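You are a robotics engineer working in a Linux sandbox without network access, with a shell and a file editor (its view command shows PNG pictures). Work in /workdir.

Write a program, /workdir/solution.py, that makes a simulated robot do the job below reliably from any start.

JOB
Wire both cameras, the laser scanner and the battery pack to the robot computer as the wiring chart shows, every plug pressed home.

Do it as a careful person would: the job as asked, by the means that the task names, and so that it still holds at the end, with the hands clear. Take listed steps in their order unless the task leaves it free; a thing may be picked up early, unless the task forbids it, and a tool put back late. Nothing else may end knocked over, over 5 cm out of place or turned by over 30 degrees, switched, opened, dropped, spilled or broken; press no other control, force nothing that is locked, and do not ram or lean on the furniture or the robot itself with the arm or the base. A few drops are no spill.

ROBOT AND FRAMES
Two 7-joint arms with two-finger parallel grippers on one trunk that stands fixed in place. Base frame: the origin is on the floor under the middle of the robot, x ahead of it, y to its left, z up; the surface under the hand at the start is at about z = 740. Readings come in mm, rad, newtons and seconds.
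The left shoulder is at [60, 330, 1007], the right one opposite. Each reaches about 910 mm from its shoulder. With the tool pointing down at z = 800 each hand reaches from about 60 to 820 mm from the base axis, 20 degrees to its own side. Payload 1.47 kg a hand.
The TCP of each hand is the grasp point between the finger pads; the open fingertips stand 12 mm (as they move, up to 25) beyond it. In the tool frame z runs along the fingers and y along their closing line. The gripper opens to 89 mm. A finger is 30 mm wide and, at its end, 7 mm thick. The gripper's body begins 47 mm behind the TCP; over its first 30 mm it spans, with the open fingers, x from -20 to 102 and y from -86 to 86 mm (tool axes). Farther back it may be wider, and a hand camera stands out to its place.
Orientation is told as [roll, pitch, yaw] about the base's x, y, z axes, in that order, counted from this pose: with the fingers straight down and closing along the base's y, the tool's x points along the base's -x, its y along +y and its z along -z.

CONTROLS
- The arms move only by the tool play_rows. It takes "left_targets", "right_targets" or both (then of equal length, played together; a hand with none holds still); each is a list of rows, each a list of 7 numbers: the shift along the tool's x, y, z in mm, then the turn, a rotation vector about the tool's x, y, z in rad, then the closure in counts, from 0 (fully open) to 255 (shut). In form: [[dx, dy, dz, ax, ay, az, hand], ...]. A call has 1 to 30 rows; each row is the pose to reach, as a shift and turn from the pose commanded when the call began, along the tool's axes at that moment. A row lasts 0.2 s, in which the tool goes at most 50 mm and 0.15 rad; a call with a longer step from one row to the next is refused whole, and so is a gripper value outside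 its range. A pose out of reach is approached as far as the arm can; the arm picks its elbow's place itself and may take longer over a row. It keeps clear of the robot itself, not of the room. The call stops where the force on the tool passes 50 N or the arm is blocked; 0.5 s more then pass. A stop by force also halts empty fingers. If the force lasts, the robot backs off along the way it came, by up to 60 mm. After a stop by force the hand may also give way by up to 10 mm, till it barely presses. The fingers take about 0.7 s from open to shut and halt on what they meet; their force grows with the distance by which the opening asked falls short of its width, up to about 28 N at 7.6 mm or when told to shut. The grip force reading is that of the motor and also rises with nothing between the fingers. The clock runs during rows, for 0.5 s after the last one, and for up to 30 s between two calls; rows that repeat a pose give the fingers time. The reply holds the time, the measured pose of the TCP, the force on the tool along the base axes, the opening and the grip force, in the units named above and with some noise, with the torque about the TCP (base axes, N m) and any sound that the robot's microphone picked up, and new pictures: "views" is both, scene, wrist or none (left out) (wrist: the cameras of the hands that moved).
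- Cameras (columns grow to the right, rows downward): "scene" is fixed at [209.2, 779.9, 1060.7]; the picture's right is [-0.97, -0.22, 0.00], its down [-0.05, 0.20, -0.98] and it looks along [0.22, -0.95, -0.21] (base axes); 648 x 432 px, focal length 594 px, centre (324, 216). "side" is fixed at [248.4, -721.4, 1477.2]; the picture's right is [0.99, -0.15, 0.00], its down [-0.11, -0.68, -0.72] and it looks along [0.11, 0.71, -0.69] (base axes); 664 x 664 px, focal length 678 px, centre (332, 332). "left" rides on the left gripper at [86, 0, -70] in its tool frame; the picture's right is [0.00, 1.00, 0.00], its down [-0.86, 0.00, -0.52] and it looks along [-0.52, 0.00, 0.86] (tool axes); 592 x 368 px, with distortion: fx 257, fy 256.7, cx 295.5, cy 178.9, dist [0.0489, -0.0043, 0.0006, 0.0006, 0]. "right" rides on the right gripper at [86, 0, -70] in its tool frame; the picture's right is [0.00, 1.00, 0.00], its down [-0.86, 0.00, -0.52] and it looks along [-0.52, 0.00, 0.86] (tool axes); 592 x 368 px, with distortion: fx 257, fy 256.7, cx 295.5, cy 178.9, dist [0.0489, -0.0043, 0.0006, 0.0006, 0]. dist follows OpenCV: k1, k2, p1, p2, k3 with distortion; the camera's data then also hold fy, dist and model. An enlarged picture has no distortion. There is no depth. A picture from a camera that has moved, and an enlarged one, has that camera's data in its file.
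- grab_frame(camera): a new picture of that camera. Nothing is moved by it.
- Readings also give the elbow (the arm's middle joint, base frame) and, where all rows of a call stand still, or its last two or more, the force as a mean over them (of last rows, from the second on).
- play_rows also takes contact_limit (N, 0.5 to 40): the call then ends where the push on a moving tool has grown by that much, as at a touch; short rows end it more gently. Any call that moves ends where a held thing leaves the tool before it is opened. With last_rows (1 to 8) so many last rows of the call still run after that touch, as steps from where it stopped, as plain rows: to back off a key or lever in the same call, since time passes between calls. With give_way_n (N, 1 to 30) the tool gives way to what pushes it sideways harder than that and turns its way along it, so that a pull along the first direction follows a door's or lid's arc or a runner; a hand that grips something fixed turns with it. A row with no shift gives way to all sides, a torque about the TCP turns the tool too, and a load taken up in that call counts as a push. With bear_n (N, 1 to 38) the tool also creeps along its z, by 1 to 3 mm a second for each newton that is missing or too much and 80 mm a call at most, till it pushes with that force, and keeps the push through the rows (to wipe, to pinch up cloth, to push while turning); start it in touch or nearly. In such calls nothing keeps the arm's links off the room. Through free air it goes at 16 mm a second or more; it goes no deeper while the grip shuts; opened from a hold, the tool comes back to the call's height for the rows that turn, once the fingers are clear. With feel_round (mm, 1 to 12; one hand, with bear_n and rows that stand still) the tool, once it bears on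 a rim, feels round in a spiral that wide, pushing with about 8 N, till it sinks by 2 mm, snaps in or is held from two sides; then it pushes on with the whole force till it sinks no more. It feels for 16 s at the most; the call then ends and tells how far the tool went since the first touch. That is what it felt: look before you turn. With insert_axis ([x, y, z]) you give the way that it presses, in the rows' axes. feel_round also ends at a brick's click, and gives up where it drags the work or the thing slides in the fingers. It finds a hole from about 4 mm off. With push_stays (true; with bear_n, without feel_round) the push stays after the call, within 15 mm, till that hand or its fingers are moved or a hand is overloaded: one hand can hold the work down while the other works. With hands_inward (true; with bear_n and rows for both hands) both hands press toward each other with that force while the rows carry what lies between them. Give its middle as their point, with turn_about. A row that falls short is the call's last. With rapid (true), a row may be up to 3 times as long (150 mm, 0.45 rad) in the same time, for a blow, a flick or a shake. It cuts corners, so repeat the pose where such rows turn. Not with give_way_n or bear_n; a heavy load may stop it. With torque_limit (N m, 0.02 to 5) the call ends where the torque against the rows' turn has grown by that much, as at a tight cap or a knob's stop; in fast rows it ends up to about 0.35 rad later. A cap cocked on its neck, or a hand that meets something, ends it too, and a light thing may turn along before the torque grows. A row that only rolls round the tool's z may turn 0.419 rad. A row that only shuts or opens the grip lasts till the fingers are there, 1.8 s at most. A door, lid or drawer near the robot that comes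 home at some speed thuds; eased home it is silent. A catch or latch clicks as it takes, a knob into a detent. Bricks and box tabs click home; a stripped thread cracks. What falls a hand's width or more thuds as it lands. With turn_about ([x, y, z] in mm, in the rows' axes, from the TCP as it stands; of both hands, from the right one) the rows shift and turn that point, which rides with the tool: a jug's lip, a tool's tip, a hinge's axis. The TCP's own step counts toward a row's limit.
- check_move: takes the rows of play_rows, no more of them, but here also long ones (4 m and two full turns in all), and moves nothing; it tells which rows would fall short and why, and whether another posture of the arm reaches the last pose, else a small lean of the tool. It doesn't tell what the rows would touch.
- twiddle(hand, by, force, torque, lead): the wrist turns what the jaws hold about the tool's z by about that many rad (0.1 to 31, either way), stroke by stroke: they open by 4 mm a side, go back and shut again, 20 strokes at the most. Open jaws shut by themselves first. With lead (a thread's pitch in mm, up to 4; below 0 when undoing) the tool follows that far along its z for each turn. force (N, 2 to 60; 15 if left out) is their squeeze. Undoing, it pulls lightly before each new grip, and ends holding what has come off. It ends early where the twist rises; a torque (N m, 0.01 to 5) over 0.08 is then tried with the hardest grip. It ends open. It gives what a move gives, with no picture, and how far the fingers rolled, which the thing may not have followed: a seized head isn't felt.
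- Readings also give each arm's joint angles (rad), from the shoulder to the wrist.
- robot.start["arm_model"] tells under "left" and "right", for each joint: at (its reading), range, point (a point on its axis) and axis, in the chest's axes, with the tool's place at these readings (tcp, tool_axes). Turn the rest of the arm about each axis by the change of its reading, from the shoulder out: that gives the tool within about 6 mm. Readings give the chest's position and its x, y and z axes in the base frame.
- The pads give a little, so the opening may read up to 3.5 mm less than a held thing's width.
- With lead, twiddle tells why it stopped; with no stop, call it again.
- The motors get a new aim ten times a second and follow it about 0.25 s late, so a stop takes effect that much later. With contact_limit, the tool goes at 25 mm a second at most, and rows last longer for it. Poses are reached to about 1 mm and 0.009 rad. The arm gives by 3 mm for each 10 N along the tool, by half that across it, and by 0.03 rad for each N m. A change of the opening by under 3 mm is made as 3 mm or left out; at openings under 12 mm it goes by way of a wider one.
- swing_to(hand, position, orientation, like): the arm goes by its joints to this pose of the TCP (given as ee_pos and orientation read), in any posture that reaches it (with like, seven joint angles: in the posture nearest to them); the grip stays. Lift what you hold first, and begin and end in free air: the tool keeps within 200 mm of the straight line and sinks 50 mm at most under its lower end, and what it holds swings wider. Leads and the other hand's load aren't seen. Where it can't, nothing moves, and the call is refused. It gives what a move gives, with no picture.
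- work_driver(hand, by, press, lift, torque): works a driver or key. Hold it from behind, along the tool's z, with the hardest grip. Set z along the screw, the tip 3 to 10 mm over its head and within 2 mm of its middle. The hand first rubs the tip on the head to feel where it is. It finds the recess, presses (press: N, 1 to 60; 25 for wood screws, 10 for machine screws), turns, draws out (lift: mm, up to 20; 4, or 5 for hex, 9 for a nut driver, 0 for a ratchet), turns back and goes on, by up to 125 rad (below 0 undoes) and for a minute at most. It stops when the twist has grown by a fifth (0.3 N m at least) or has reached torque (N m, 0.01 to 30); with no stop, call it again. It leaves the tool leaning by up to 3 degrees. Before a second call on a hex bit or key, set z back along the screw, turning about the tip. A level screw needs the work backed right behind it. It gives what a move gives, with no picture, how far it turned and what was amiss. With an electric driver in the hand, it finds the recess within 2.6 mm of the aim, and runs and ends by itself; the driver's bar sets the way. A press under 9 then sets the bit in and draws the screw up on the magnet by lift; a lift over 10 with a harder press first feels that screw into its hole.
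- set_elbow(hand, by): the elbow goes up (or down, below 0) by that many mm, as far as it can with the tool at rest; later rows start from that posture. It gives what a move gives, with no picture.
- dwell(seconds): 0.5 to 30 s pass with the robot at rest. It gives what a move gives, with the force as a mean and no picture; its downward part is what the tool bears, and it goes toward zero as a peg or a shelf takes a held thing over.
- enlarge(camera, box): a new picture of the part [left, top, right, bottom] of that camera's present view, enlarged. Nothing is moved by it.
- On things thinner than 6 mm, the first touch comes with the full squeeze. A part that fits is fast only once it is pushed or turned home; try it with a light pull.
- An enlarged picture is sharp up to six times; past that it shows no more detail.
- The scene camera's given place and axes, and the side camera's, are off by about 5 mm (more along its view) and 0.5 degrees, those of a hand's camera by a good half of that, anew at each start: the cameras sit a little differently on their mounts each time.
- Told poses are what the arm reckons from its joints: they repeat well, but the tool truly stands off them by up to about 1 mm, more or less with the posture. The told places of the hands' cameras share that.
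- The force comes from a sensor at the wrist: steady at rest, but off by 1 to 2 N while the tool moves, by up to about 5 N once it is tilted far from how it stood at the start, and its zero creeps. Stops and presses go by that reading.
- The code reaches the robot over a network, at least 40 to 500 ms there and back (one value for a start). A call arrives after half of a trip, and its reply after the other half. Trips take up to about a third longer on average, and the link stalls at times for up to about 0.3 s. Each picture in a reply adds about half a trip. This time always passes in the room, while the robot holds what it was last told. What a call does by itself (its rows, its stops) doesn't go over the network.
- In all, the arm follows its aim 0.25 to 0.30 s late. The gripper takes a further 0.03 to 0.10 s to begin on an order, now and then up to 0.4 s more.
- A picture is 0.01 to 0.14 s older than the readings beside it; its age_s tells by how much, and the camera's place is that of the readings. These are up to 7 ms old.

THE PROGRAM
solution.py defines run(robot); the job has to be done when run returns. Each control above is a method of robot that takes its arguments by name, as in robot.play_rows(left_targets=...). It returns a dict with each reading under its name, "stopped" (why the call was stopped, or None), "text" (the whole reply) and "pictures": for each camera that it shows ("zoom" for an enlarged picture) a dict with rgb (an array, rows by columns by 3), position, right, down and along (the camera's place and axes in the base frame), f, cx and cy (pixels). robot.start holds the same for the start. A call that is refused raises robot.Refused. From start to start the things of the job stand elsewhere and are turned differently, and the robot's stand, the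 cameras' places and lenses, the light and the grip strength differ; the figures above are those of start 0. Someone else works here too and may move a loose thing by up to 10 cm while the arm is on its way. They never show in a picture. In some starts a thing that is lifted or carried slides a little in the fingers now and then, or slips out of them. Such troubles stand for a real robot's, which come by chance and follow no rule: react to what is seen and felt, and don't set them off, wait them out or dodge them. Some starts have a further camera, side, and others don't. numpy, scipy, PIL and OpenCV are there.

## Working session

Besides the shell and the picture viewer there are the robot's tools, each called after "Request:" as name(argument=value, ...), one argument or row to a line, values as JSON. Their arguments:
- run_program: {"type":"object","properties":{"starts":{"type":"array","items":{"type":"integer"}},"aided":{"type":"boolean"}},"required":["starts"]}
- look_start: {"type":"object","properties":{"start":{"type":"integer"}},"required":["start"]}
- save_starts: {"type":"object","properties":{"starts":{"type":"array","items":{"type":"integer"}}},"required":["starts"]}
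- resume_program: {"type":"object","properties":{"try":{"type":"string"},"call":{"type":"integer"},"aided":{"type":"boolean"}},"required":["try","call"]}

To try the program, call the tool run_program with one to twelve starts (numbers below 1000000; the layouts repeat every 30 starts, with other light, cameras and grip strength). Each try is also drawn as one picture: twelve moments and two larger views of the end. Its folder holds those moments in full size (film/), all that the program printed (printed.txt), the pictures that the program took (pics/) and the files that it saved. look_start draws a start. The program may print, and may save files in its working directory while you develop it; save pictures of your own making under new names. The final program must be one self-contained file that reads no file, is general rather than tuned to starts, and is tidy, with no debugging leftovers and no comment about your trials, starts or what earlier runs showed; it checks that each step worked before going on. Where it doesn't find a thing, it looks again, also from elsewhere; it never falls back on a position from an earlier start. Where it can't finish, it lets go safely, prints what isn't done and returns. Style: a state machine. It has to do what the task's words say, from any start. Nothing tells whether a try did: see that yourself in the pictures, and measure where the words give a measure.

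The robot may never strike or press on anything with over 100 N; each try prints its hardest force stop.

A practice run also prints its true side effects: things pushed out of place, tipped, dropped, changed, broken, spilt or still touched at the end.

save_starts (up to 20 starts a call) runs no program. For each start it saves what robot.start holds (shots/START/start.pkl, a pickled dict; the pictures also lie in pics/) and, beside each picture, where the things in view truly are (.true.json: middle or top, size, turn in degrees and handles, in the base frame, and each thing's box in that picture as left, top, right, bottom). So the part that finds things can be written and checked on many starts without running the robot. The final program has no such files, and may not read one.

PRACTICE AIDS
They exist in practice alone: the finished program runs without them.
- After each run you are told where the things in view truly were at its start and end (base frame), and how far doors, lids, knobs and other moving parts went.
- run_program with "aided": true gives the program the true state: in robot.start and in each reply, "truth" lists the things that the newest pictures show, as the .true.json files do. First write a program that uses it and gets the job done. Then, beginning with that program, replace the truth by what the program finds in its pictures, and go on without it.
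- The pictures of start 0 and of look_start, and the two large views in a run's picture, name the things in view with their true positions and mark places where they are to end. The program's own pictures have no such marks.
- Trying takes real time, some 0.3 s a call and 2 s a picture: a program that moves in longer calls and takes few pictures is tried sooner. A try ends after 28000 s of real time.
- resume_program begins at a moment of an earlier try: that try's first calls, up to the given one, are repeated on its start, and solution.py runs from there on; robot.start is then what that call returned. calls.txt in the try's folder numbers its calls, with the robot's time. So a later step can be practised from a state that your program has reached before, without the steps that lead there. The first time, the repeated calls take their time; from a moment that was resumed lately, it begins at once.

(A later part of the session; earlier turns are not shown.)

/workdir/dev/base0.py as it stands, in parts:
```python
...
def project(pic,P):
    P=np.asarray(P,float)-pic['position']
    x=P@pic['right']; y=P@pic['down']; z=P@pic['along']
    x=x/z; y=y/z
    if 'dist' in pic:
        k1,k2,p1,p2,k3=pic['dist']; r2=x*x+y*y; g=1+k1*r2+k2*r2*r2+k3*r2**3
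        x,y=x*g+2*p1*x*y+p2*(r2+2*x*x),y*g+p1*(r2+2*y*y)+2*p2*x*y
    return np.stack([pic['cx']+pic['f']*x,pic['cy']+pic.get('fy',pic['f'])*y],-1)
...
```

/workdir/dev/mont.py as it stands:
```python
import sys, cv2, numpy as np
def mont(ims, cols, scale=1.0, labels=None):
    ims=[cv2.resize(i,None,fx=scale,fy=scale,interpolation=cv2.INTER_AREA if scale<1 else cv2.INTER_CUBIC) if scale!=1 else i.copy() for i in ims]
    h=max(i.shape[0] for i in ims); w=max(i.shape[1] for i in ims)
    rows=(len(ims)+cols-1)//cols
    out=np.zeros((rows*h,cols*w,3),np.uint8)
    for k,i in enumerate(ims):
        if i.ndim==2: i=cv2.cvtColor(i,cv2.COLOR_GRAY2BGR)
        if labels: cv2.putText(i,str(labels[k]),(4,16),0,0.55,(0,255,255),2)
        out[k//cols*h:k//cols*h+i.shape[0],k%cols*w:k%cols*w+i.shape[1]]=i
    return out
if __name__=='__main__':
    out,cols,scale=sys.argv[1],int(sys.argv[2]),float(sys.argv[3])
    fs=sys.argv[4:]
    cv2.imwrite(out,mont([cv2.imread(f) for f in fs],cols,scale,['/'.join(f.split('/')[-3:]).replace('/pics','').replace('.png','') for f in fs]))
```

View /workdir/dev/out/m1.png

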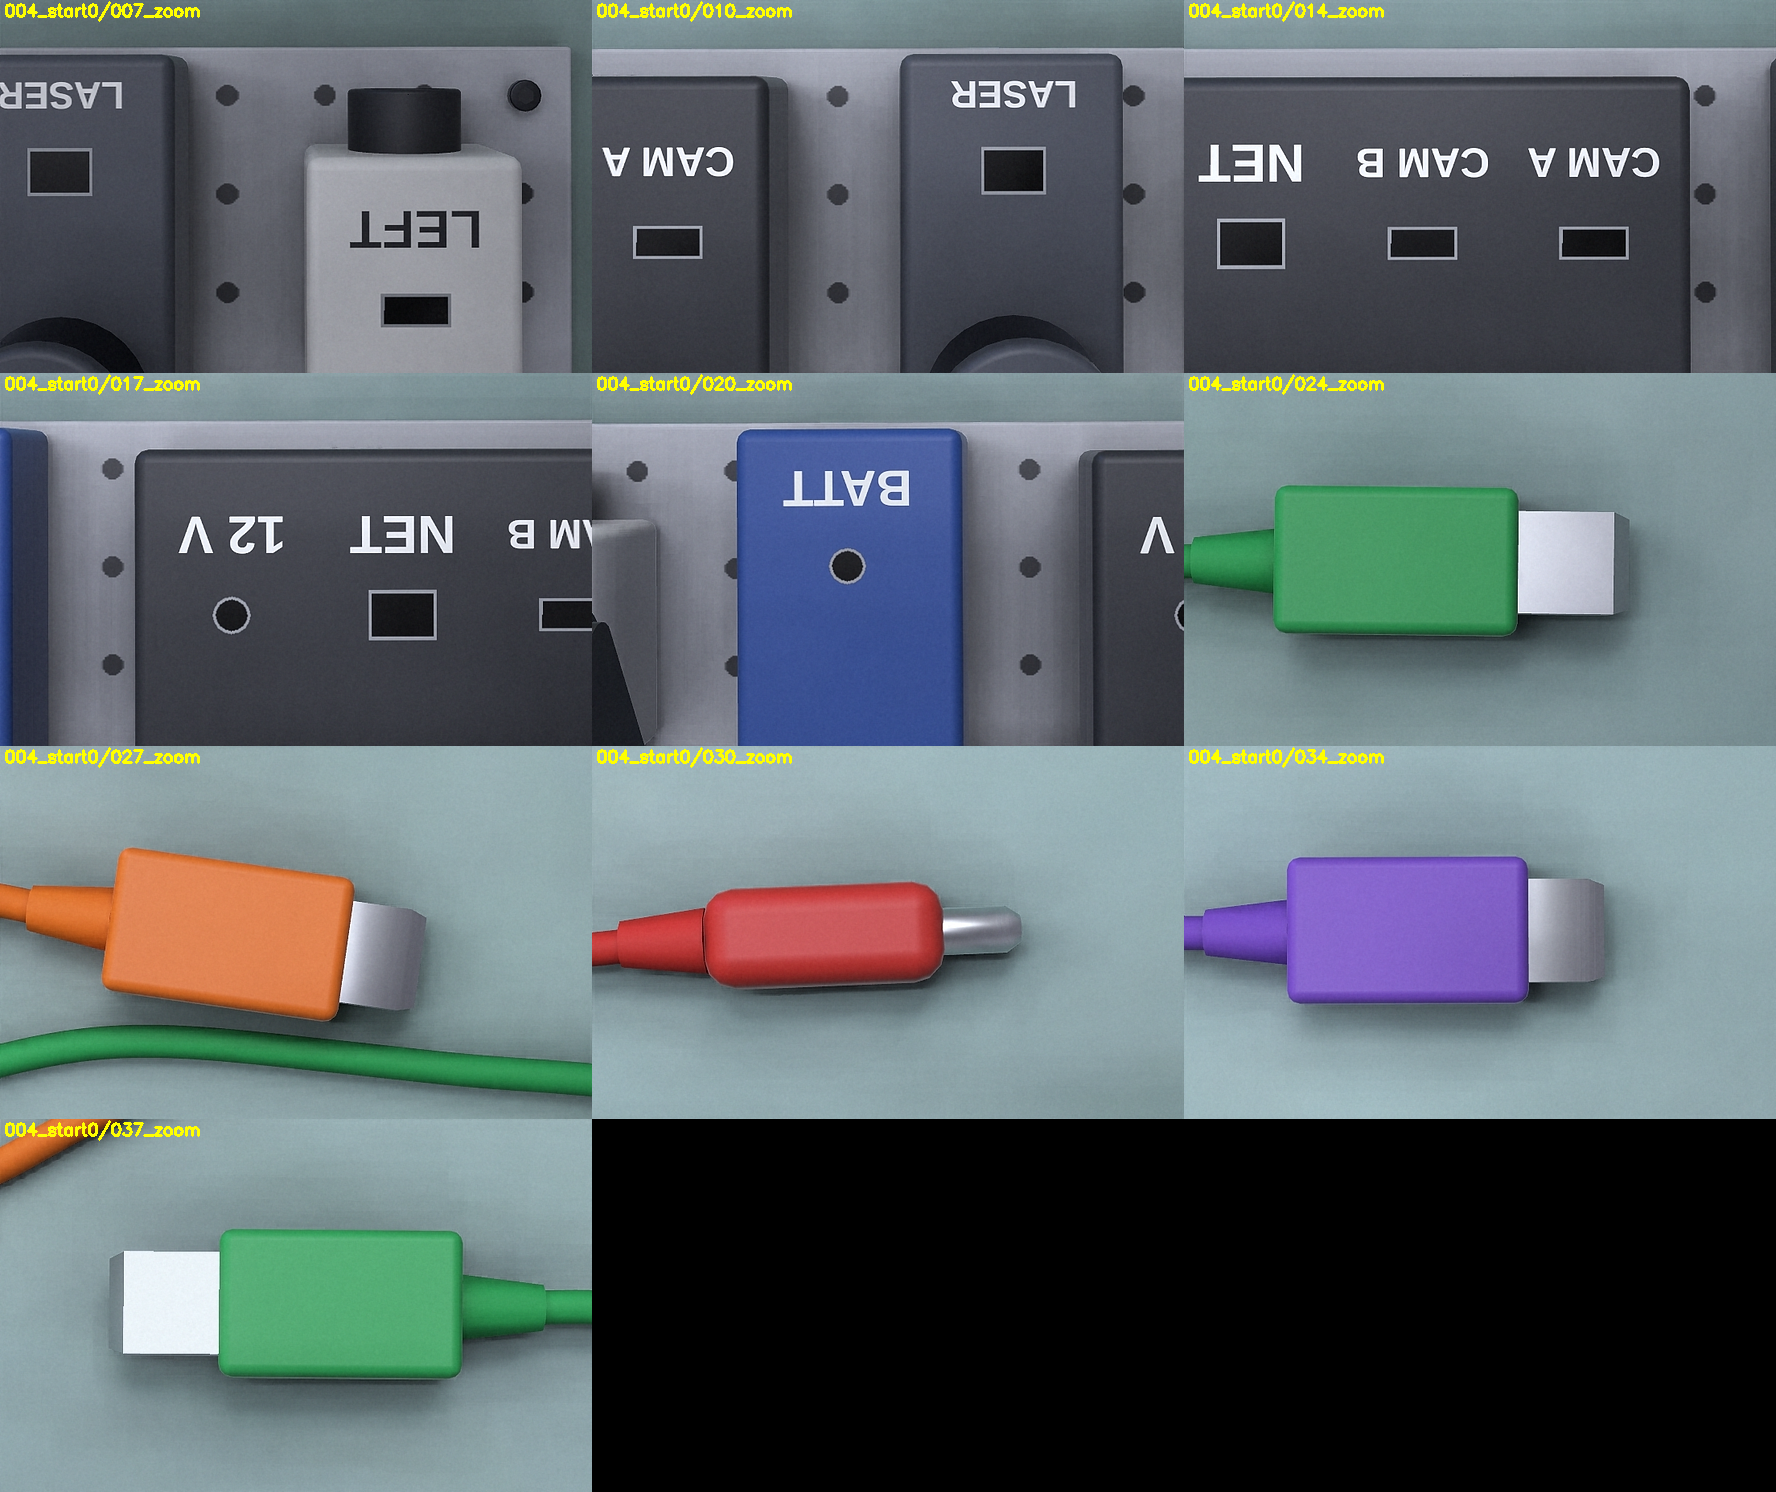

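```bash
cd /workdir; python3 dev/mont.py dev/out/m1.png 2 1.5 runs/004_start0/pics/{004,009,016,026}_left.png; cat runs/004_start0/pics/0{07,10,14}_zoom.json; cat shots/*/pics/*.true.json | grep -o '{"name": "wiring chart[^}]*}' | sort -u | head -40
```

```text
{"position": [439.3, 149.4, 978.4], "right": [-0.0009, 1.0, -0.0008], "down": [1.0, 0.0009, -0.0003], "along": [-0.0003, -0.0008, -1.0], "f": 905.3, "cx": 296.1, "cy": 72.5, "age_s": 0.047}{"position": [441.8, 70.6, 979.1], "right": [-0.0013, 1.0, -0.0011], "down": [1.0, 0.0013, -0.0004], "along": [-0.0004, -0.0011, -1.0], "f": 904.9, "cx": 299.5, "cy": 82.9, "age_s": 0.04}{"position": [440.2, -0.1, 979.1], "right": [-0.001, 1.0, -0.0006], "down": [1.0, 0.001, 0.0], "along": [0.0, -0.0006, -1.0], "f": 905.3, "cx": 296.1, "cy": 75.8, "age_s": 0.046}{"name": "wiring chart", "centre": [683.0, 4.0, 873.0], "size": [420.0, 193.0, 265.0], "yaw": -88.0, "tilt": 0, "foot_top_z": [740.0, 1005.0], "box": [-20, 194, 276, 378]}
{"name": "wiring chart", "centre": [683.0, 4.0, 873.0], "size": [420.0, 193.0, 265.0], "yaw": -88.0, "tilt": 0, "foot_top_z": [740.0, 1005.0], "box": [0, 239, 277, 664]}
{"name": "wiring chart", "centre": [683.0, 4.0, 873.0], "size": [420.0, 193.0, 265.0], "yaw": -88.0, "tilt": 0, "foot_top_z": [740.0, 1005.0], "box": [191, 190, 469, 372]}
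{"name": "wiring chart", "centre": [683.0, 4.0, 873.0], "size": [420.0, 193.0, 265.0], "yaw": -88.0, "tilt": 0, "foot_top_z": [740.0, 1005.0], "box": [31, 119, 274, 334]}
{"name": "wiring chart", "centre": [703.0, -84.0, 873.0], "size": [420.0, 193.0, 265.0], "yaw": -89.0, "tilt": 0, "foot_top_z": [740.0, 1005.0], "box": [-20, 203, 309, 378]}
{"name": "wiring chart", "centre": [703.0, -84.0, 873.0], "size": [420.0, 193.0, 265.0], "yaw": -89.0, "tilt": 0, "foot_top_z": [740.0, 1005.0], "box": [287, 210, 586, 377]}
{"name": "wiring chart", "centre": [703.0, -84.0, 873.0], "size": [420.0, 193.0, 265.0], "yaw": -89.0, "tilt": 0, "foot_top_z": [740.0, 1005.0], "box": [343, 104, 582, 313]}
{"name": "wiring chart", "centre": [703.0, -84.0, 873.0], "size": [420.0, 193.0, 265.0], "yaw": -89.0, "tilt": 0, "foot_top_z": [740.0, 1005.0], "box": [376, 318, 664, 664]}
{"name": "wiring chart", "centre": [729.0, 138.0, 873.0], "size": [420.0, 193.0, 265.0], "yaw": -98.0, "tilt": 0, "foot_top_z": [740.0, 1005.0], "box": [-20, 166, 267, 378]}
{"name": "wiring chart", "centre": [729.0, 138.0, 873.0], "size": [420.0, 193.0, 265.0], "yaw": -98.0, "tilt": 0, "foot_top_z": [740.0, 1005.0], "box": [0, 115, 223, 380]}
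{"name": "wiring chart", "centre": [729.0, 138.0, 873.0], "size": [420.0, 193.0, 265.0], "yaw": -98.0, "tilt": 0, "foot_top_z": [740.0, 1005.0], "box": [237, 146, 581, 377]}
{"name": "wiring chart", "centre": [729.0, 138.0, 873.0], "size": [420.0, 193.0, 265.0], "yaw": -98.0, "tilt": 0, "foot_top_z": [740.0, 1005.0], "box": [511, 76, 664, 539]}
{"name": "wiring chart", "centre": [732.0, 83.0, 873.0], "size": [420.0, 193.0, 265.0], "yaw": -93.0, "tilt": 0, "foot_top_z": [740.0, 1005.0], "box": [0, 389, 362, 664]}
{"name": "wiring chart", "centre": [732.0, 83.0, 873.0], "size": [420.0, 193.0, 265.0], "yaw": -93.0, "tilt": 0, "foot_top_z": [740.0, 1005.0], "box": [0, 85, 193, 387]}
{"name": "wiring chart", "centre": [732.0, 83.0, 873.0], "size": [420.0, 193.0, 265.0], "yaw": -93.0, "tilt": 0, "foot_top_z": [740.0, 1005.0], "box": [16, 221, 301, 376]}
{"name": "wiring chart", "centre": [732.0, 83.0, 873.0], "size": [420.0, 193.0, 265.0], "yaw": -93.0, "tilt": 0, "foot_top_z": [740.0, 1005.0], "box": [244, 200, 589, 377]}
{"name": "wiring chart", "centre": [739.0, -1.0, 873.0], "size": [420.0, 193.0, 265.0], "yaw": -91.0, "tilt": 0, "foot_top_z": [740.0, 1005.0], "box": [0, 207, 310, 377]}
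{"name": "wiring chart", "centre": [739.0, -1.0, 873.0], "size": [420.0, 193.0, 265.0], "yaw": -91.0, "tilt": 0, "foot_top_z": [740.0, 1005.0], "box": [147, 0, 453, 150]}
{"name": "wiring chart", "centre": [739.0, -1.0, 873.0], "size": [420.0, 193.0, 265.0], "yaw": -91.0, "tilt": 0, "foot_top_z": [740.0, 1005.0], "box": [250, 217, 492, 373]}
{"name": "wiring chart", "centre": [739.0, -1.0, 873.0], "size": [420.0, 193.0, 265.0], "yaw": -91.0, "tilt": 0, "foot_top_z": [740.0, 1005.0], "box": [396, 105, 641, 329]}
{"name": "wiring chart", "centre": [751.0, -67.0, 873.0], "size": [420.0, 193.0, 265.0], "yaw": -91.0, "tilt": 0, "foot_top_z": [740.0, 1005.0], "box": [-20, 217, 263, 378]}
{"name": "wiring chart", "centre": [751.0, -67.0, 873.0], "size": [420.0, 193.0, 265.0], "yaw": -91.0, "tilt": 0, "foot_top_z": [740.0, 1005.0], "box": [106, 0, 414, 241]}
{"name": "wiring chart", "centre": [751.0, -67.0, 873.0], "size": [420.0, 193.0, 265.0], "yaw": -91.0, "tilt": 0, "foot_top_z": [740.0, 1005.0], "box": [184, 208, 464, 372]}
{"name": "wiring chart", "centre": [751.0, -67.0, 873.0], "size": [420.0, 193.0, 265.0], "yaw": -91.0, "tilt": 0, "foot_top_z": [740.0, 1005.0], "box": [417, 74, 648, 356]}
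{"name": "wiring chart", "centre": [754.0, 8.0, 873.0], "size": [420.0, 193.0, 265.0], "yaw": -89.0, "tilt": 0, "foot_top_z": [740.0, 1005.0], "box": [-8, 228, 271, 377]}
{"name": "wiring chart", "centre": [754.0, 8.0, 873.0], "size": [420.0, 193.0, 265.0], "yaw": -89.0, "tilt": 0, "foot_top_z": [740.0, 1005.0], "box": [0, 102, 210, 338]}
{"name": "wiring chart", "centre": [754.0, 8.0, 873.0], "size": [420.0, 193.0, 265.0], "yaw": -89.0, "tilt": 0, "foot_top_z": [740.0, 1005.0], "box": [0, 173, 193, 624]}
{"name": "wiring chart", "centre": [754.0, 8.0, 873.0], "size": [420.0, 193.0, 265.0], "yaw": -89.0, "tilt": 0, "foot_top_z": [740.0, 1005.0], "box": [209, 225, 544, 375]}
{"name": "wiring chart", "centre": [790.0, 51.0, 873.0], "size": [420.0, 193.0, 265.0], "yaw": -94.0, "tilt": 0, "foot_top_z": [740.0, 1005.0], "box": [0, 91, 252, 326]}
{"name": "wiring chart", "centre": [790.0, 51.0, 873.0], "size": [420.0, 193.0, 265.0], "yaw": -94.0, "tilt": 0, "foot_top_z": [740.0, 1005.0], "box": [12, 228, 332, 376]}
{"name": "wiring chart", "centre": [790.0, 51.0, 873.0], "size": [420.0, 193.0, 265.0], "yaw": -94.0, "tilt": 0, "foot_top_z": [740.0, 1005.0], "box": [205, 0, 530, 212]}
{"name": "wiring chart", "centre": [790.0, 51.0, 873.0], "size": [420.0, 193.0, 265.0], "yaw": -94.0, "tilt": 0, "foot_top_z": [740.0, 1005.0], "box": [311, 220, 587, 377]}
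```

View /workdir/dev/out/m1.png

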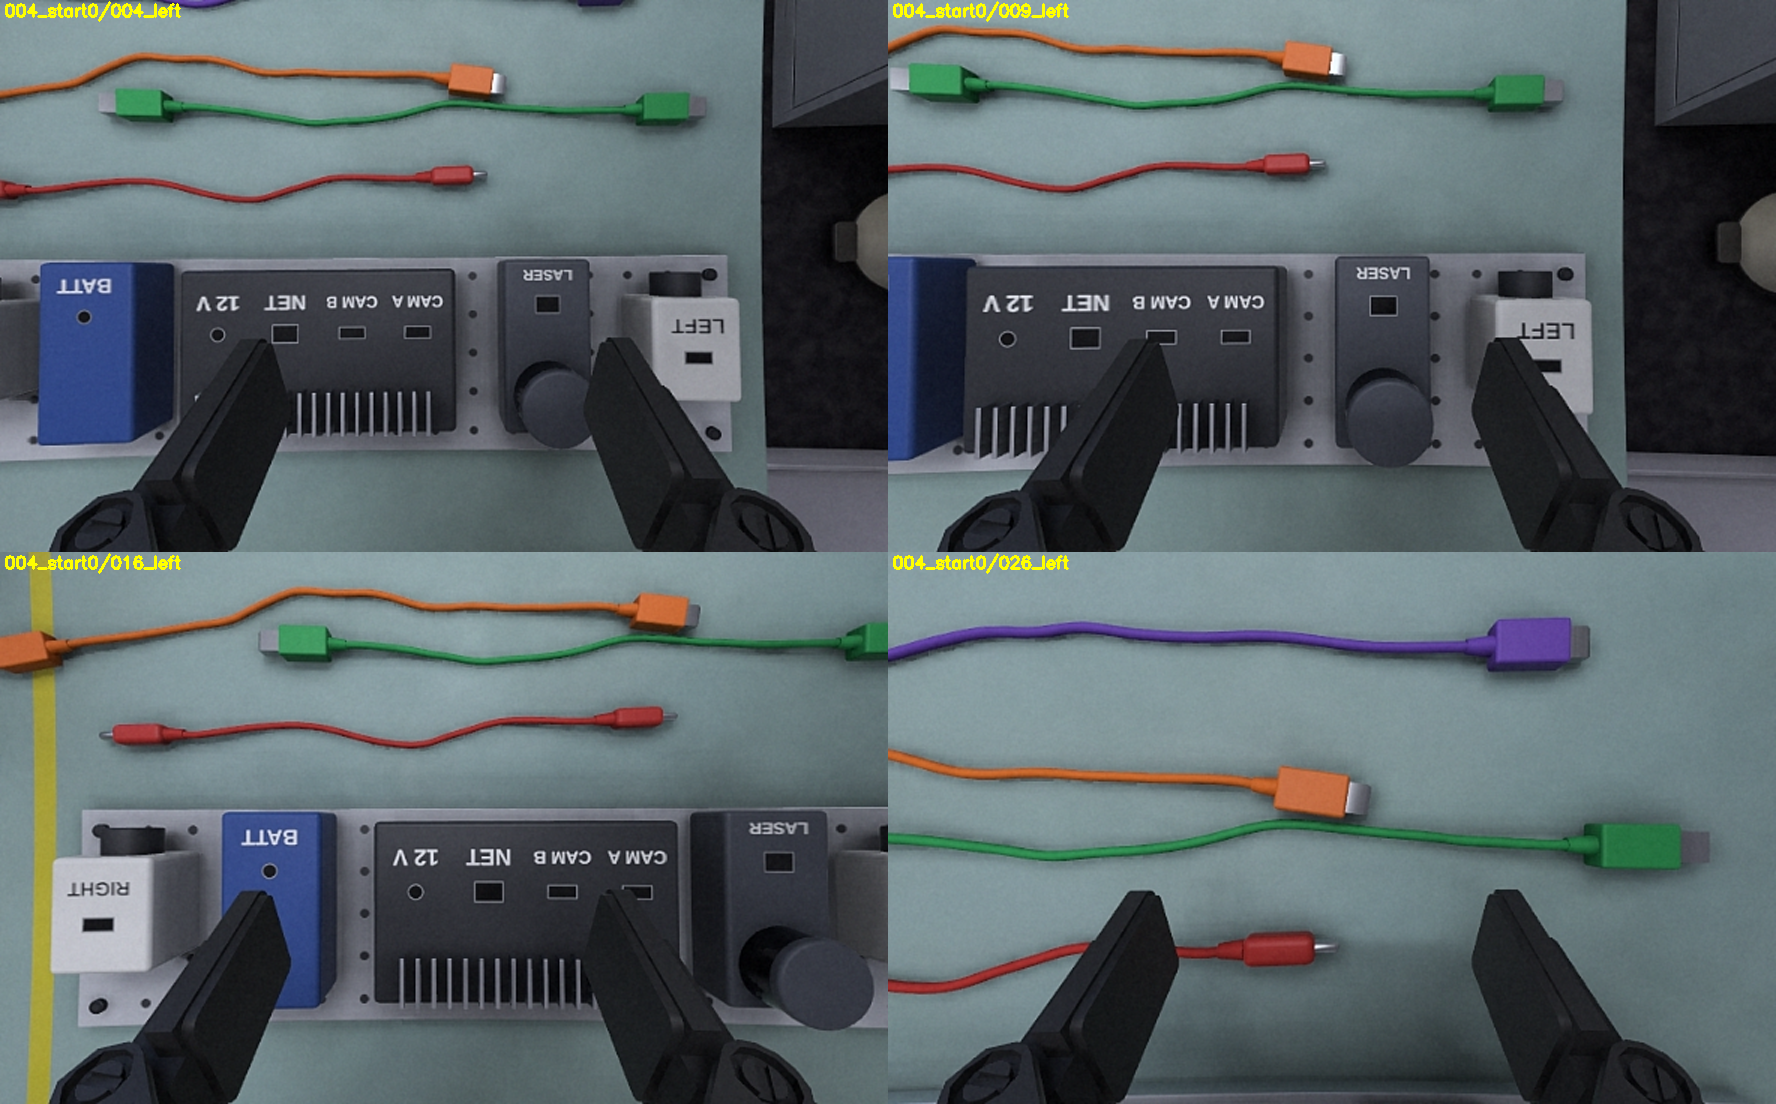

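View /workdir/runs/004_start0/film.png

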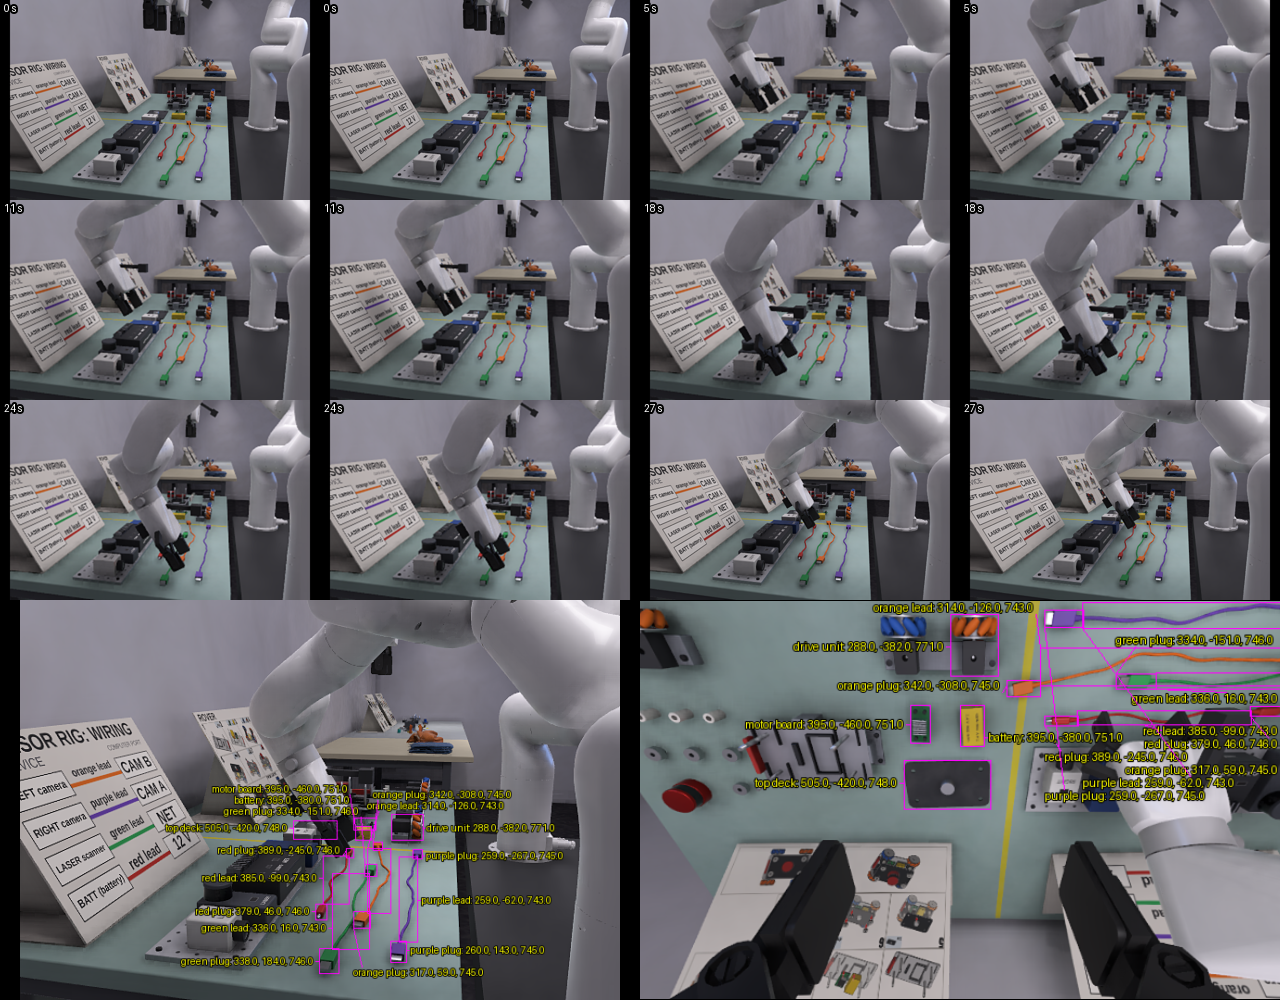

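```bash
cd /workdir; cat > dev/u.py <<'E'
import sys; sys.path.insert(0,'/workdir/dev')
import json, pickle, glob, cv2, numpy as np
from mont import mont
def load_pic(png):
    d=json.load(open(png.replace('.png','.json')))
    for k in ('position','right','down','along','dist'):
        if k in d: d[k]=np.array(d[k],float)
    d['rgb']=cv2.imread(png)[:,:,::-1].copy()
    return d
def start(i): return pickle.load(open(f'/workdir/shots/{i}/start.pkl','rb'))
def truth(i):
    th={}
    for f in glob.glob(f'/workdir/shots/{i}/pics/*.true.json'):
        for t in json.load(open(f))['things']: th[(t['name'],tuple(t['centre']))]=t
    return list(th.values())
def save(name,rgb): cv2.imwrite('/workdir/dev/out/'+name,rgb[:,:,::-1] if rgb.ndim==3 else rgb)
E
cat > dev/t1.py <<'E'
from u import *
from base0 import *
ims=[]
for i in range(30):
    d=start(i); b=[t for t in truth(i) if t['name']=='battery'][0]['centre']
    xs=np.arange(b[0]+170,b[0]-20,-1.); ys=np.arange(b[1]+640,b[1]+50,-1.)
    X,Y=np.meshgrid(xs,ys,indexing='ij'); P=np.stack([X,Y,np.full_like(X,782)],-1)
    best=None
    o=[]
    for c in ('left','right'):
        pic=d['pictures'][c]; uv=project(pic,P).astype(np.float32)
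        o.append(cv2.remap(pic['rgb'],uv[...,0],uv[...,1],cv2.INTER_CUBIC))
    ym=(d['left_ee_pos'][1]+d['right_ee_pos'][1])/2
    im=np.where((Y>ym)[...,None],o[0],o[1])
    ims.append(im)
    ch=[t for t in truth(i) if t['name']=='wiring chart']
    print(i,b,[(c['centre'][0]-b[0],c['centre'][1]-b[1],c['yaw']) for c in ch])
save('m1.png',mont(ims,3,1,list(range(30))))
E
cd dev; python3 t1.py
```

```text
0 [395.0, -380.0, 751.0] []
1 [395.0, -230.0, 751.0] [(334.0, 368.0, -98.0)]
2 [395.0, -330.0, 751.0] []
3 [395.0, -430.0, 751.0] [(308.0, 346.0, -89.0)]
4 [545.0, -280.0, 751.0] []
5 [545.0, -280.0, 751.0] []
6 [445.0, -280.0, 751.0] [(287.0, 363.0, -93.0)]
7 [545.0, -330.0, 751.0] []
8 [445.0, -230.0, 751.0] []
9 [395.0, -330.0, 751.0] [(344.0, 329.0, -91.0)]
10 [545.0, -380.0, 751.0] []
11 [495.0, -280.0, 751.0] []
12 [395.0, -230.0, 751.0] []
13 [445.0, -330.0, 751.0] []
14 [495.0, -230.0, 751.0] []
15 [445.0, -430.0, 751.0] []
16 [495.0, -330.0, 751.0] [(295.0, 381.0, -94.0)]
17 [495.0, -230.0, 751.0] []
18 [395.0, -330.0, 751.0] []
19 [495.0, -380.0, 751.0] []
20 [495.0, -380.0, 751.0] []
21 [395.0, -280.0, 751.0] [(359.0, 288.0, -89.0)]
22 [545.0, -330.0, 751.0] []
23 [545.0, -330.0, 751.0] []
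24 [395.0, -430.0, 751.0] []
25 [395.0, -280.0, 751.0] [(288.0, 284.0, -88.0)]
26 [445.0, -380.0, 751.0] []
27 [545.0, -230.0, 751.0] []
28 [445.0, -280.0, 751.0] [(306.0, 213.0, -91.0)]
29 [495.0, -330.0, 751.0] []
```

View /workdir/dev/out/m1.png

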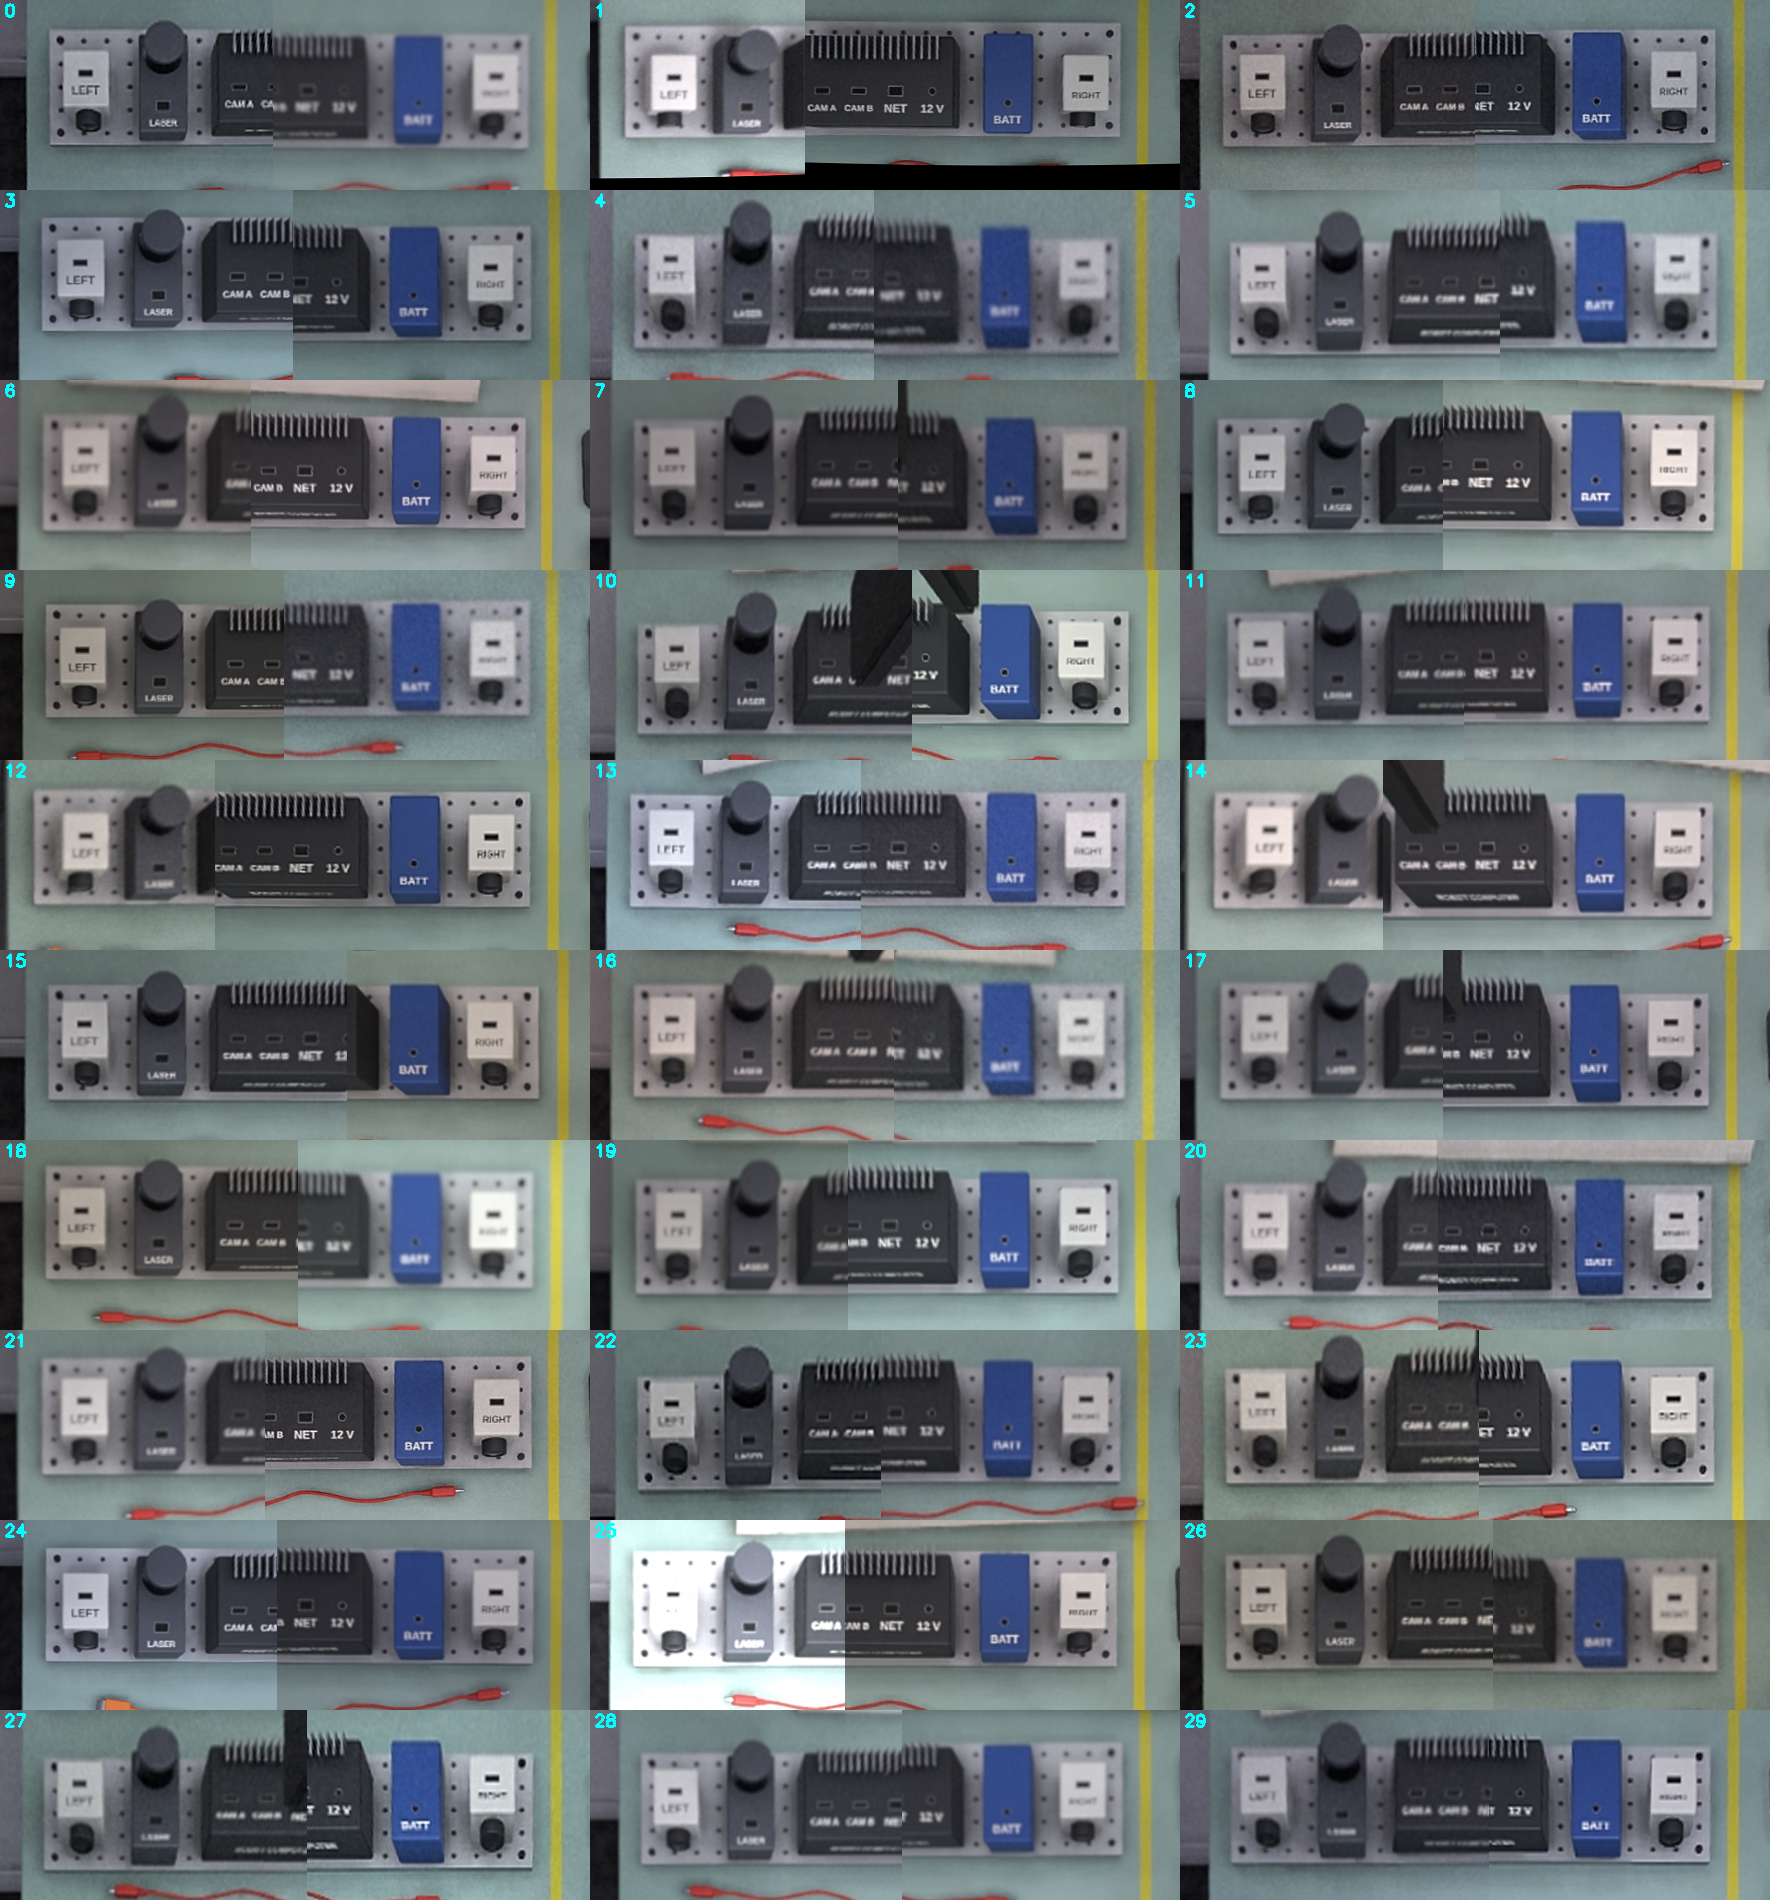

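```bash
cd /workdir/dev; cat > kin.py <<'E'
import numpy as np
from scipy.spatial.transform import Rotation as Rot
def rodr(a,t):
    K=np.array([[0,-a[2],a[1]],[a[2],0,-a[0]],[-a[1],a[0],0]])
    return np.eye(3)+np.sin(t)*K+(1-np.cos(t))*(K@K)
def rotvec(R):
    v=np.array([R[2,1]-R[1,2],R[0,2]-R[2,0],R[1,0]-R[0,1]])/2; s=np.linalg.norm(v); c=(np.trace(R)-1)/2
    if s<1e-6 and c<0: return Rot.from_matrix(R).as_rotvec()
    return v*(np.arctan2(s,c)/s if s>1e-9 else 1)
class Arm:
    def __init__(s,start,h):
        m=start['arm_model'][h]; c=np.array(start['chest position']); A=np.array(start['chest axes']).T
        s.at=np.array(m['at']); s.lim=np.array(m['range'])
        s.pt=np.array(m['point'])@A.T+c; s.ax=np.array(m['axis'])@A.T; s.ax/=np.linalg.norm(s.ax,axis=1)[:,None]
        s.tcp=A@m['tcp']+c; s.R=A@np.array(m['tool_axes']).T
    def fk(s,q):
        R=np.eye(3); t=np.zeros(3); pts=[]; axs=[]
        for i in range(7):
            pts.append(R@s.pt[i]+t); axs.append(R@s.ax[i])
            Q=rodr(s.ax[i],q[i]-s.at[i]); t=t+R@(s.pt[i]-Q@s.pt[i]); R=R@Q
        return R@s.tcp+t,R@s.R,np.array(pts),np.array(axs)
    def ik(s,p,R,q,n=60,pull=0.0):
        q=np.array(q,float)
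        for k in range(n):
            p0,Q,pts,axs=s.fk(q)
            e=np.r_[(p-p0)/300,rotvec(R@Q.T)]
            if np.linalg.norm(e)<1e-3 and k>(3 if pull else 0): return q
            J=np.vstack([np.cross(axs,p0-pts).T/300,axs.T])
            Ji=J.T@np.linalg.inv(J@J.T+1e-3*np.eye(6))
            dq=Ji@e
            m=0.45; g=np.clip(s.lim[:,0]+m-q,0,None)-np.clip(q-s.lim[:,1]+m,0,None)
            if k<n-10: dq+=(np.eye(7)-Ji@J)@g*pull
            dq*=min(1,0.4/np.abs(dq).max())
            q=np.clip(q+dq,s.lim[:,0],s.lim[:,1])
        return None
    def margin(s,q): return np.minimum(q-s.lim[:,0],s.lim[:,1]-q)
E
cat > t2.py <<'E'
from u import *
from kin import *
np.set_printoptions(precision=2,suppress=True,linewidth=200)
d=start(0); arms={h:Arm(d,h) for h in ('left','right')}
def tool(dv,u,al,s):
    dv=np.array(dv,float);u=np.array(u,float)
    z=np.cos(al)*dv-np.sin(al)*u; x=s*(np.sin(al)*dv+np.cos(al)*u)
    return np.stack([x,np.cross(z,x),z],1)
rng=np.random.default_rng(0)
def sols(a,p,R):
    out=[]
    for k in range(25):
        q=a.at+rng.normal(size=7)*[.5,.4,.6,.3,.6,.3,0]; q[6]=rng.uniform(-3,3)
        q=a.ik(np.array(p,float),R,q)
        if q is not None: out.append(q)
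    return out
for s,al in ((1,45),(-1,62)):
  al=np.radians(al)
  for h,plug,dv,sock in (('left',(338,184),1,(475,170)),('left',(260,60),1,(475,-80)),('left',(550,270),1,(625,320)),('left',(550,100),1,(625,-130)),('right',(338,-150),-1,(475,-240)),('right',(260,-50),-1,(475,100)),('right',(550,-240),-1,(625,-280)),('right',(550,-20),-1,(625,100))):
    a=arms[h]
    print('---',s,h,plug,sock)
    for nm,p,R in (('pick',[*plug,770],tool([0,dv,0],[0,0,1],al,s)),('ins',[sock[0]-17,sock[1],820],tool([0,0,-1],[-1,0,0],al,s))):
        S=sols(a,p,R)
        S=[q for q in S if a.fk(q)[2][3][2]>1100 and abs(q[4])<1.9 and abs(q[2])<1.8]
        S.sort(key=lambda q:q[6])
        print(nm,len(S),*( [S[0],S[len(S)//2],S[-1]] if S else []))
E
python3 t2.py
```

```text
--- 1 left (338, 184) (475, 170)
pick 15 [ 1.42  0.4  -0.6   2.36 -0.34  1.07  2.62] [ 1.02  0.34 -0.2   2.34 -0.49  1.13  2.75] [ 0.32  0.39  0.51  2.32 -0.71  1.26  2.92]
ins 7 [-0.16  0.51  0.96  2.7   1.   -1.02  2.68] [ 0.39  0.3   0.4   2.75  0.92 -0.8   2.92] [ 0.58  0.28  0.21  2.76  0.89 -0.76  2.98]
--- 1 left (260, 60) (475, -80)
pick 6 [ 1.56  0.53 -0.45  2.1  -0.12  1.28  2.74] [ 0.98  0.49  0.17  2.08 -0.38  1.35  2.96] [ 0.75  0.52  0.41  2.07 -0.48  1.39  3.04]
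ins 15 [ 1.6   0.52 -0.74  2.13 -1.12  0.34 -1.1 ] [ 1.08  0.41 -0.15  2.1  -1.38  0.56 -0.99] [ 0.55  0.45  0.43  2.1  -1.54  0.76 -0.96]
--- 1 left (550, 270) (625, 320)
pick 16 [ 1.24  0.95 -0.95  1.91  0.02  0.93  1.96] [ 0.82  0.68 -0.47  1.89 -0.5   1.02  2.32] [-0.08  0.73  0.59  1.83 -1.08  1.41  2.64]
ins 11 [ 0.14  0.41 -0.13  2.5  -0.04 -0.55 -3.05] [-0.04  0.41  0.09  2.5   0.11 -0.55  3.05] [-0.04  0.41  0.09  2.5   0.11 -0.55  3.05]
--- 1 left (550, 100) (625, -130)
pick 16 [ 1.09  0.99 -0.59  1.4  -0.14  1.34  2.25] [ 0.78  0.9  -0.14  1.39 -0.49  1.42  2.45] [ 0.19  1.08  0.79  1.33 -1.13  1.78  2.73]
ins 19 [ 1.49  1.03 -0.88  1.65  0.16  0.24 -2.19] [ 1.05  0.79 -0.36  1.58 -0.93  0.4  -1.48] [ 0.36  0.87  0.61  1.54 -1.6   0.86 -1.3 ]
--- 1 right (338, -150) (475, -240)
pick 7 [ 1.79  0.63 -0.92  2.27 -0.02  1.09  2.4 ] [ 0.44  0.44  0.45  2.22 -0.66  1.3   2.93] [ 0.18  0.53  0.73  2.21 -0.77  1.39  3.02]
ins 2 [-0.47  0.42  1.01  2.87  0.75 -0.96  2.74] [ 0.1   0.23  0.41  2.91  0.58 -0.82  3.02] [ 0.1   0.23  0.41  2.91  0.58 -0.82  3.02]
--- 1 right (260, -50) (475, 100)
pick 7 [ 1.91  0.7  -0.81  2.06  0.12  1.3   2.53] [ 1.21  0.5  -0.06  2.05 -0.28  1.33  2.88] [ 0.74  0.55  0.43  2.04 -0.48  1.41  3.05]
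ins 11 [ 1.99  0.86 -1.07  2.17  0.    0.15 -1.91] [ 1.41  0.5  -0.5   2.06 -1.18  0.45 -1.08] [ 0.93  0.84  0.36  1.63  1.72 -0.97  2.18]
--- 1 right (550, -240) (625, -280)
pick 15 [ 1.34  1.07 -1.04  1.85  0.2   1.01  1.87] [ 0.86  0.72 -0.46  1.83 -0.46  1.07  2.32] [ 0.08  0.73  0.47  1.78 -0.99  1.39  2.63]
ins 11 [ 0.34  0.42 -0.21  2.49  0.09 -0.53 -3.05] [ 1.05  0.84 -1.19  2.38 -0.79 -0.74 -1.89] [ 0.17  0.41  0.01  2.48  0.24 -0.54  3.05]
--- 1 right (550, -20) (625, 100)
pick 0
ins 16 [ 1.48  0.97 -0.87  1.76  0.13  0.16 -2.2 ] [ 1.1   0.75 -0.45  1.69 -0.94  0.32 -1.46] [ 0.17  0.88  0.8   1.64 -1.74  0.93 -1.28]
--- -1 left (338, 184) (475, 170)
pick 20 [ 1.84  0.31 -1.11  2.56 -0.13  0.78 -0.76] [ 0.98  0.14 -0.28  2.54 -0.45  0.84 -0.51] [ 2.44 -0.9  -1.7   2.45 -1.17  1.49  0.01]
ins 6 [ 0.1   0.76  0.65  2.71  0.71 -1.52 -0.21] [ 0.72  0.59  0.07  2.77  0.73 -1.27  0.13] [ 1.21  0.63 -0.4   2.81  0.68 -1.1   0.38]
--- -1 left (260, 60) (475, -80)
pick 21 [ 2.09  0.48 -1.02  2.35  0.2   0.98 -0.68] [ 1.25  0.26 -0.18  2.35 -0.22  0.98 -0.34] [ 0.38  0.34  0.69  2.33 -0.5   1.07 -0.12]
ins 15 [ 0.79  0.98  0.55  1.82  1.24 -1.34 -0.59] [ 0.83  0.48  0.25  2.14 -1.8   0.99  2.51] [ 1.72  0.61 -0.75  2.13 -1.54  0.56  2.56]
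--- -1 left (550, 270) (625, 320)
pick 19 [ 1.14  0.75 -0.91  2.03  0.16  0.78 -1.36] [ 0.65  0.53 -0.38  2.02 -0.38  0.82 -0.98] [-0.43  0.7   0.84  1.95 -1.07  1.21 -0.57]
ins 7 [-0.06  0.64  0.1   2.5   0.06 -1.08 -0.07] [ 0.2   0.65 -0.18  2.5  -0.   -1.08  0.12] [ 0.64  0.78 -0.68  2.5  -0.13 -1.1   0.52]
--- -1 left (550, 100) (625, -130)
pick 17 [ 1.28  0.95 -0.88  1.64  0.31  1.1  -1.2 ] [ 0.97  0.76 -0.46  1.65 -0.11  1.07 -0.93] [-0.11  1.02  1.    1.57 -1.14  1.54 -0.39]
ins 16 [ 1.59  1.16 -1.05  1.69 -0.68  0.11  1.9 ] [ 0.64  0.81  0.29  1.61 -1.85  0.88  2.24] [ 1.23  0.87 -0.53  1.6  -1.45  0.46  2.28]
--- -1 right (338, -150) (475, -240)
pick 17 [ 1.83  0.38 -1.04  2.47 -0.03  0.83 -0.78] [ 0.95  0.2  -0.18  2.45 -0.4   0.89 -0.49] [ 2.55 -1.18 -1.65  2.35 -1.27  1.73  0.12]
ins 2 [-0.23  0.8   0.68  2.84  0.44 -1.59 -0.31] [ 1.16  0.73 -0.64  2.93  0.33 -1.25  0.6 ] [ 1.16  0.73 -0.64  2.93  0.33 -1.25  0.6 ]
--- -1 right (260, -50) (475, 100)
pick 21 [ 2.09  0.52 -1.    2.31  0.23  1.   -0.69] [ 1.18  0.28 -0.1   2.31 -0.24  1.   -0.32] [ 2.97 -1.03 -1.76  2.22 -1.06  1.58  0.31]
ins 11 [ 0.72  1.09  0.71  1.7   1.16 -1.45 -0.7 ] [ 0.55  0.59  0.59  2.08 -1.86  1.15  2.45] [ 1.55  0.58 -0.54  2.06 -1.55  0.66  2.51]
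--- -1 right (550, -240) (625, -280)
pick 18 [ 1.09  0.7  -0.8   1.99  0.04  0.81 -1.23] [ 0.89  0.6  -0.58  1.98 -0.19  0.83 -1.07] [-0.3   0.68  0.75  1.91 -1.    1.2  -0.57]
ins 3 [-0.44  0.79  0.67  2.46  0.3  -1.16 -0.51] [ 0.79  0.79 -0.7   2.5  -0.02 -1.04  0.55] [ 0.86  0.84 -0.78  2.5  -0.05 -1.04  0.63]
--- -1 right (550, -20) (625, 100)
pick 20 [ 1.3   1.13 -0.94  1.34  0.44  1.3  -1.15] [ 0.94  0.89 -0.34  1.35 -0.12  1.24 -0.84] [ 0.21  1.05  0.82  1.29 -1.    1.56 -0.42]
ins 14 [ 1.61  1.15 -1.11  1.78 -0.81  0.03  2.03] [ 1.1   0.77 -0.37  1.69 -1.66  0.54  2.37] [ 1.22  0.81 -0.53  1.69 -1.58  0.45  2.38]
```

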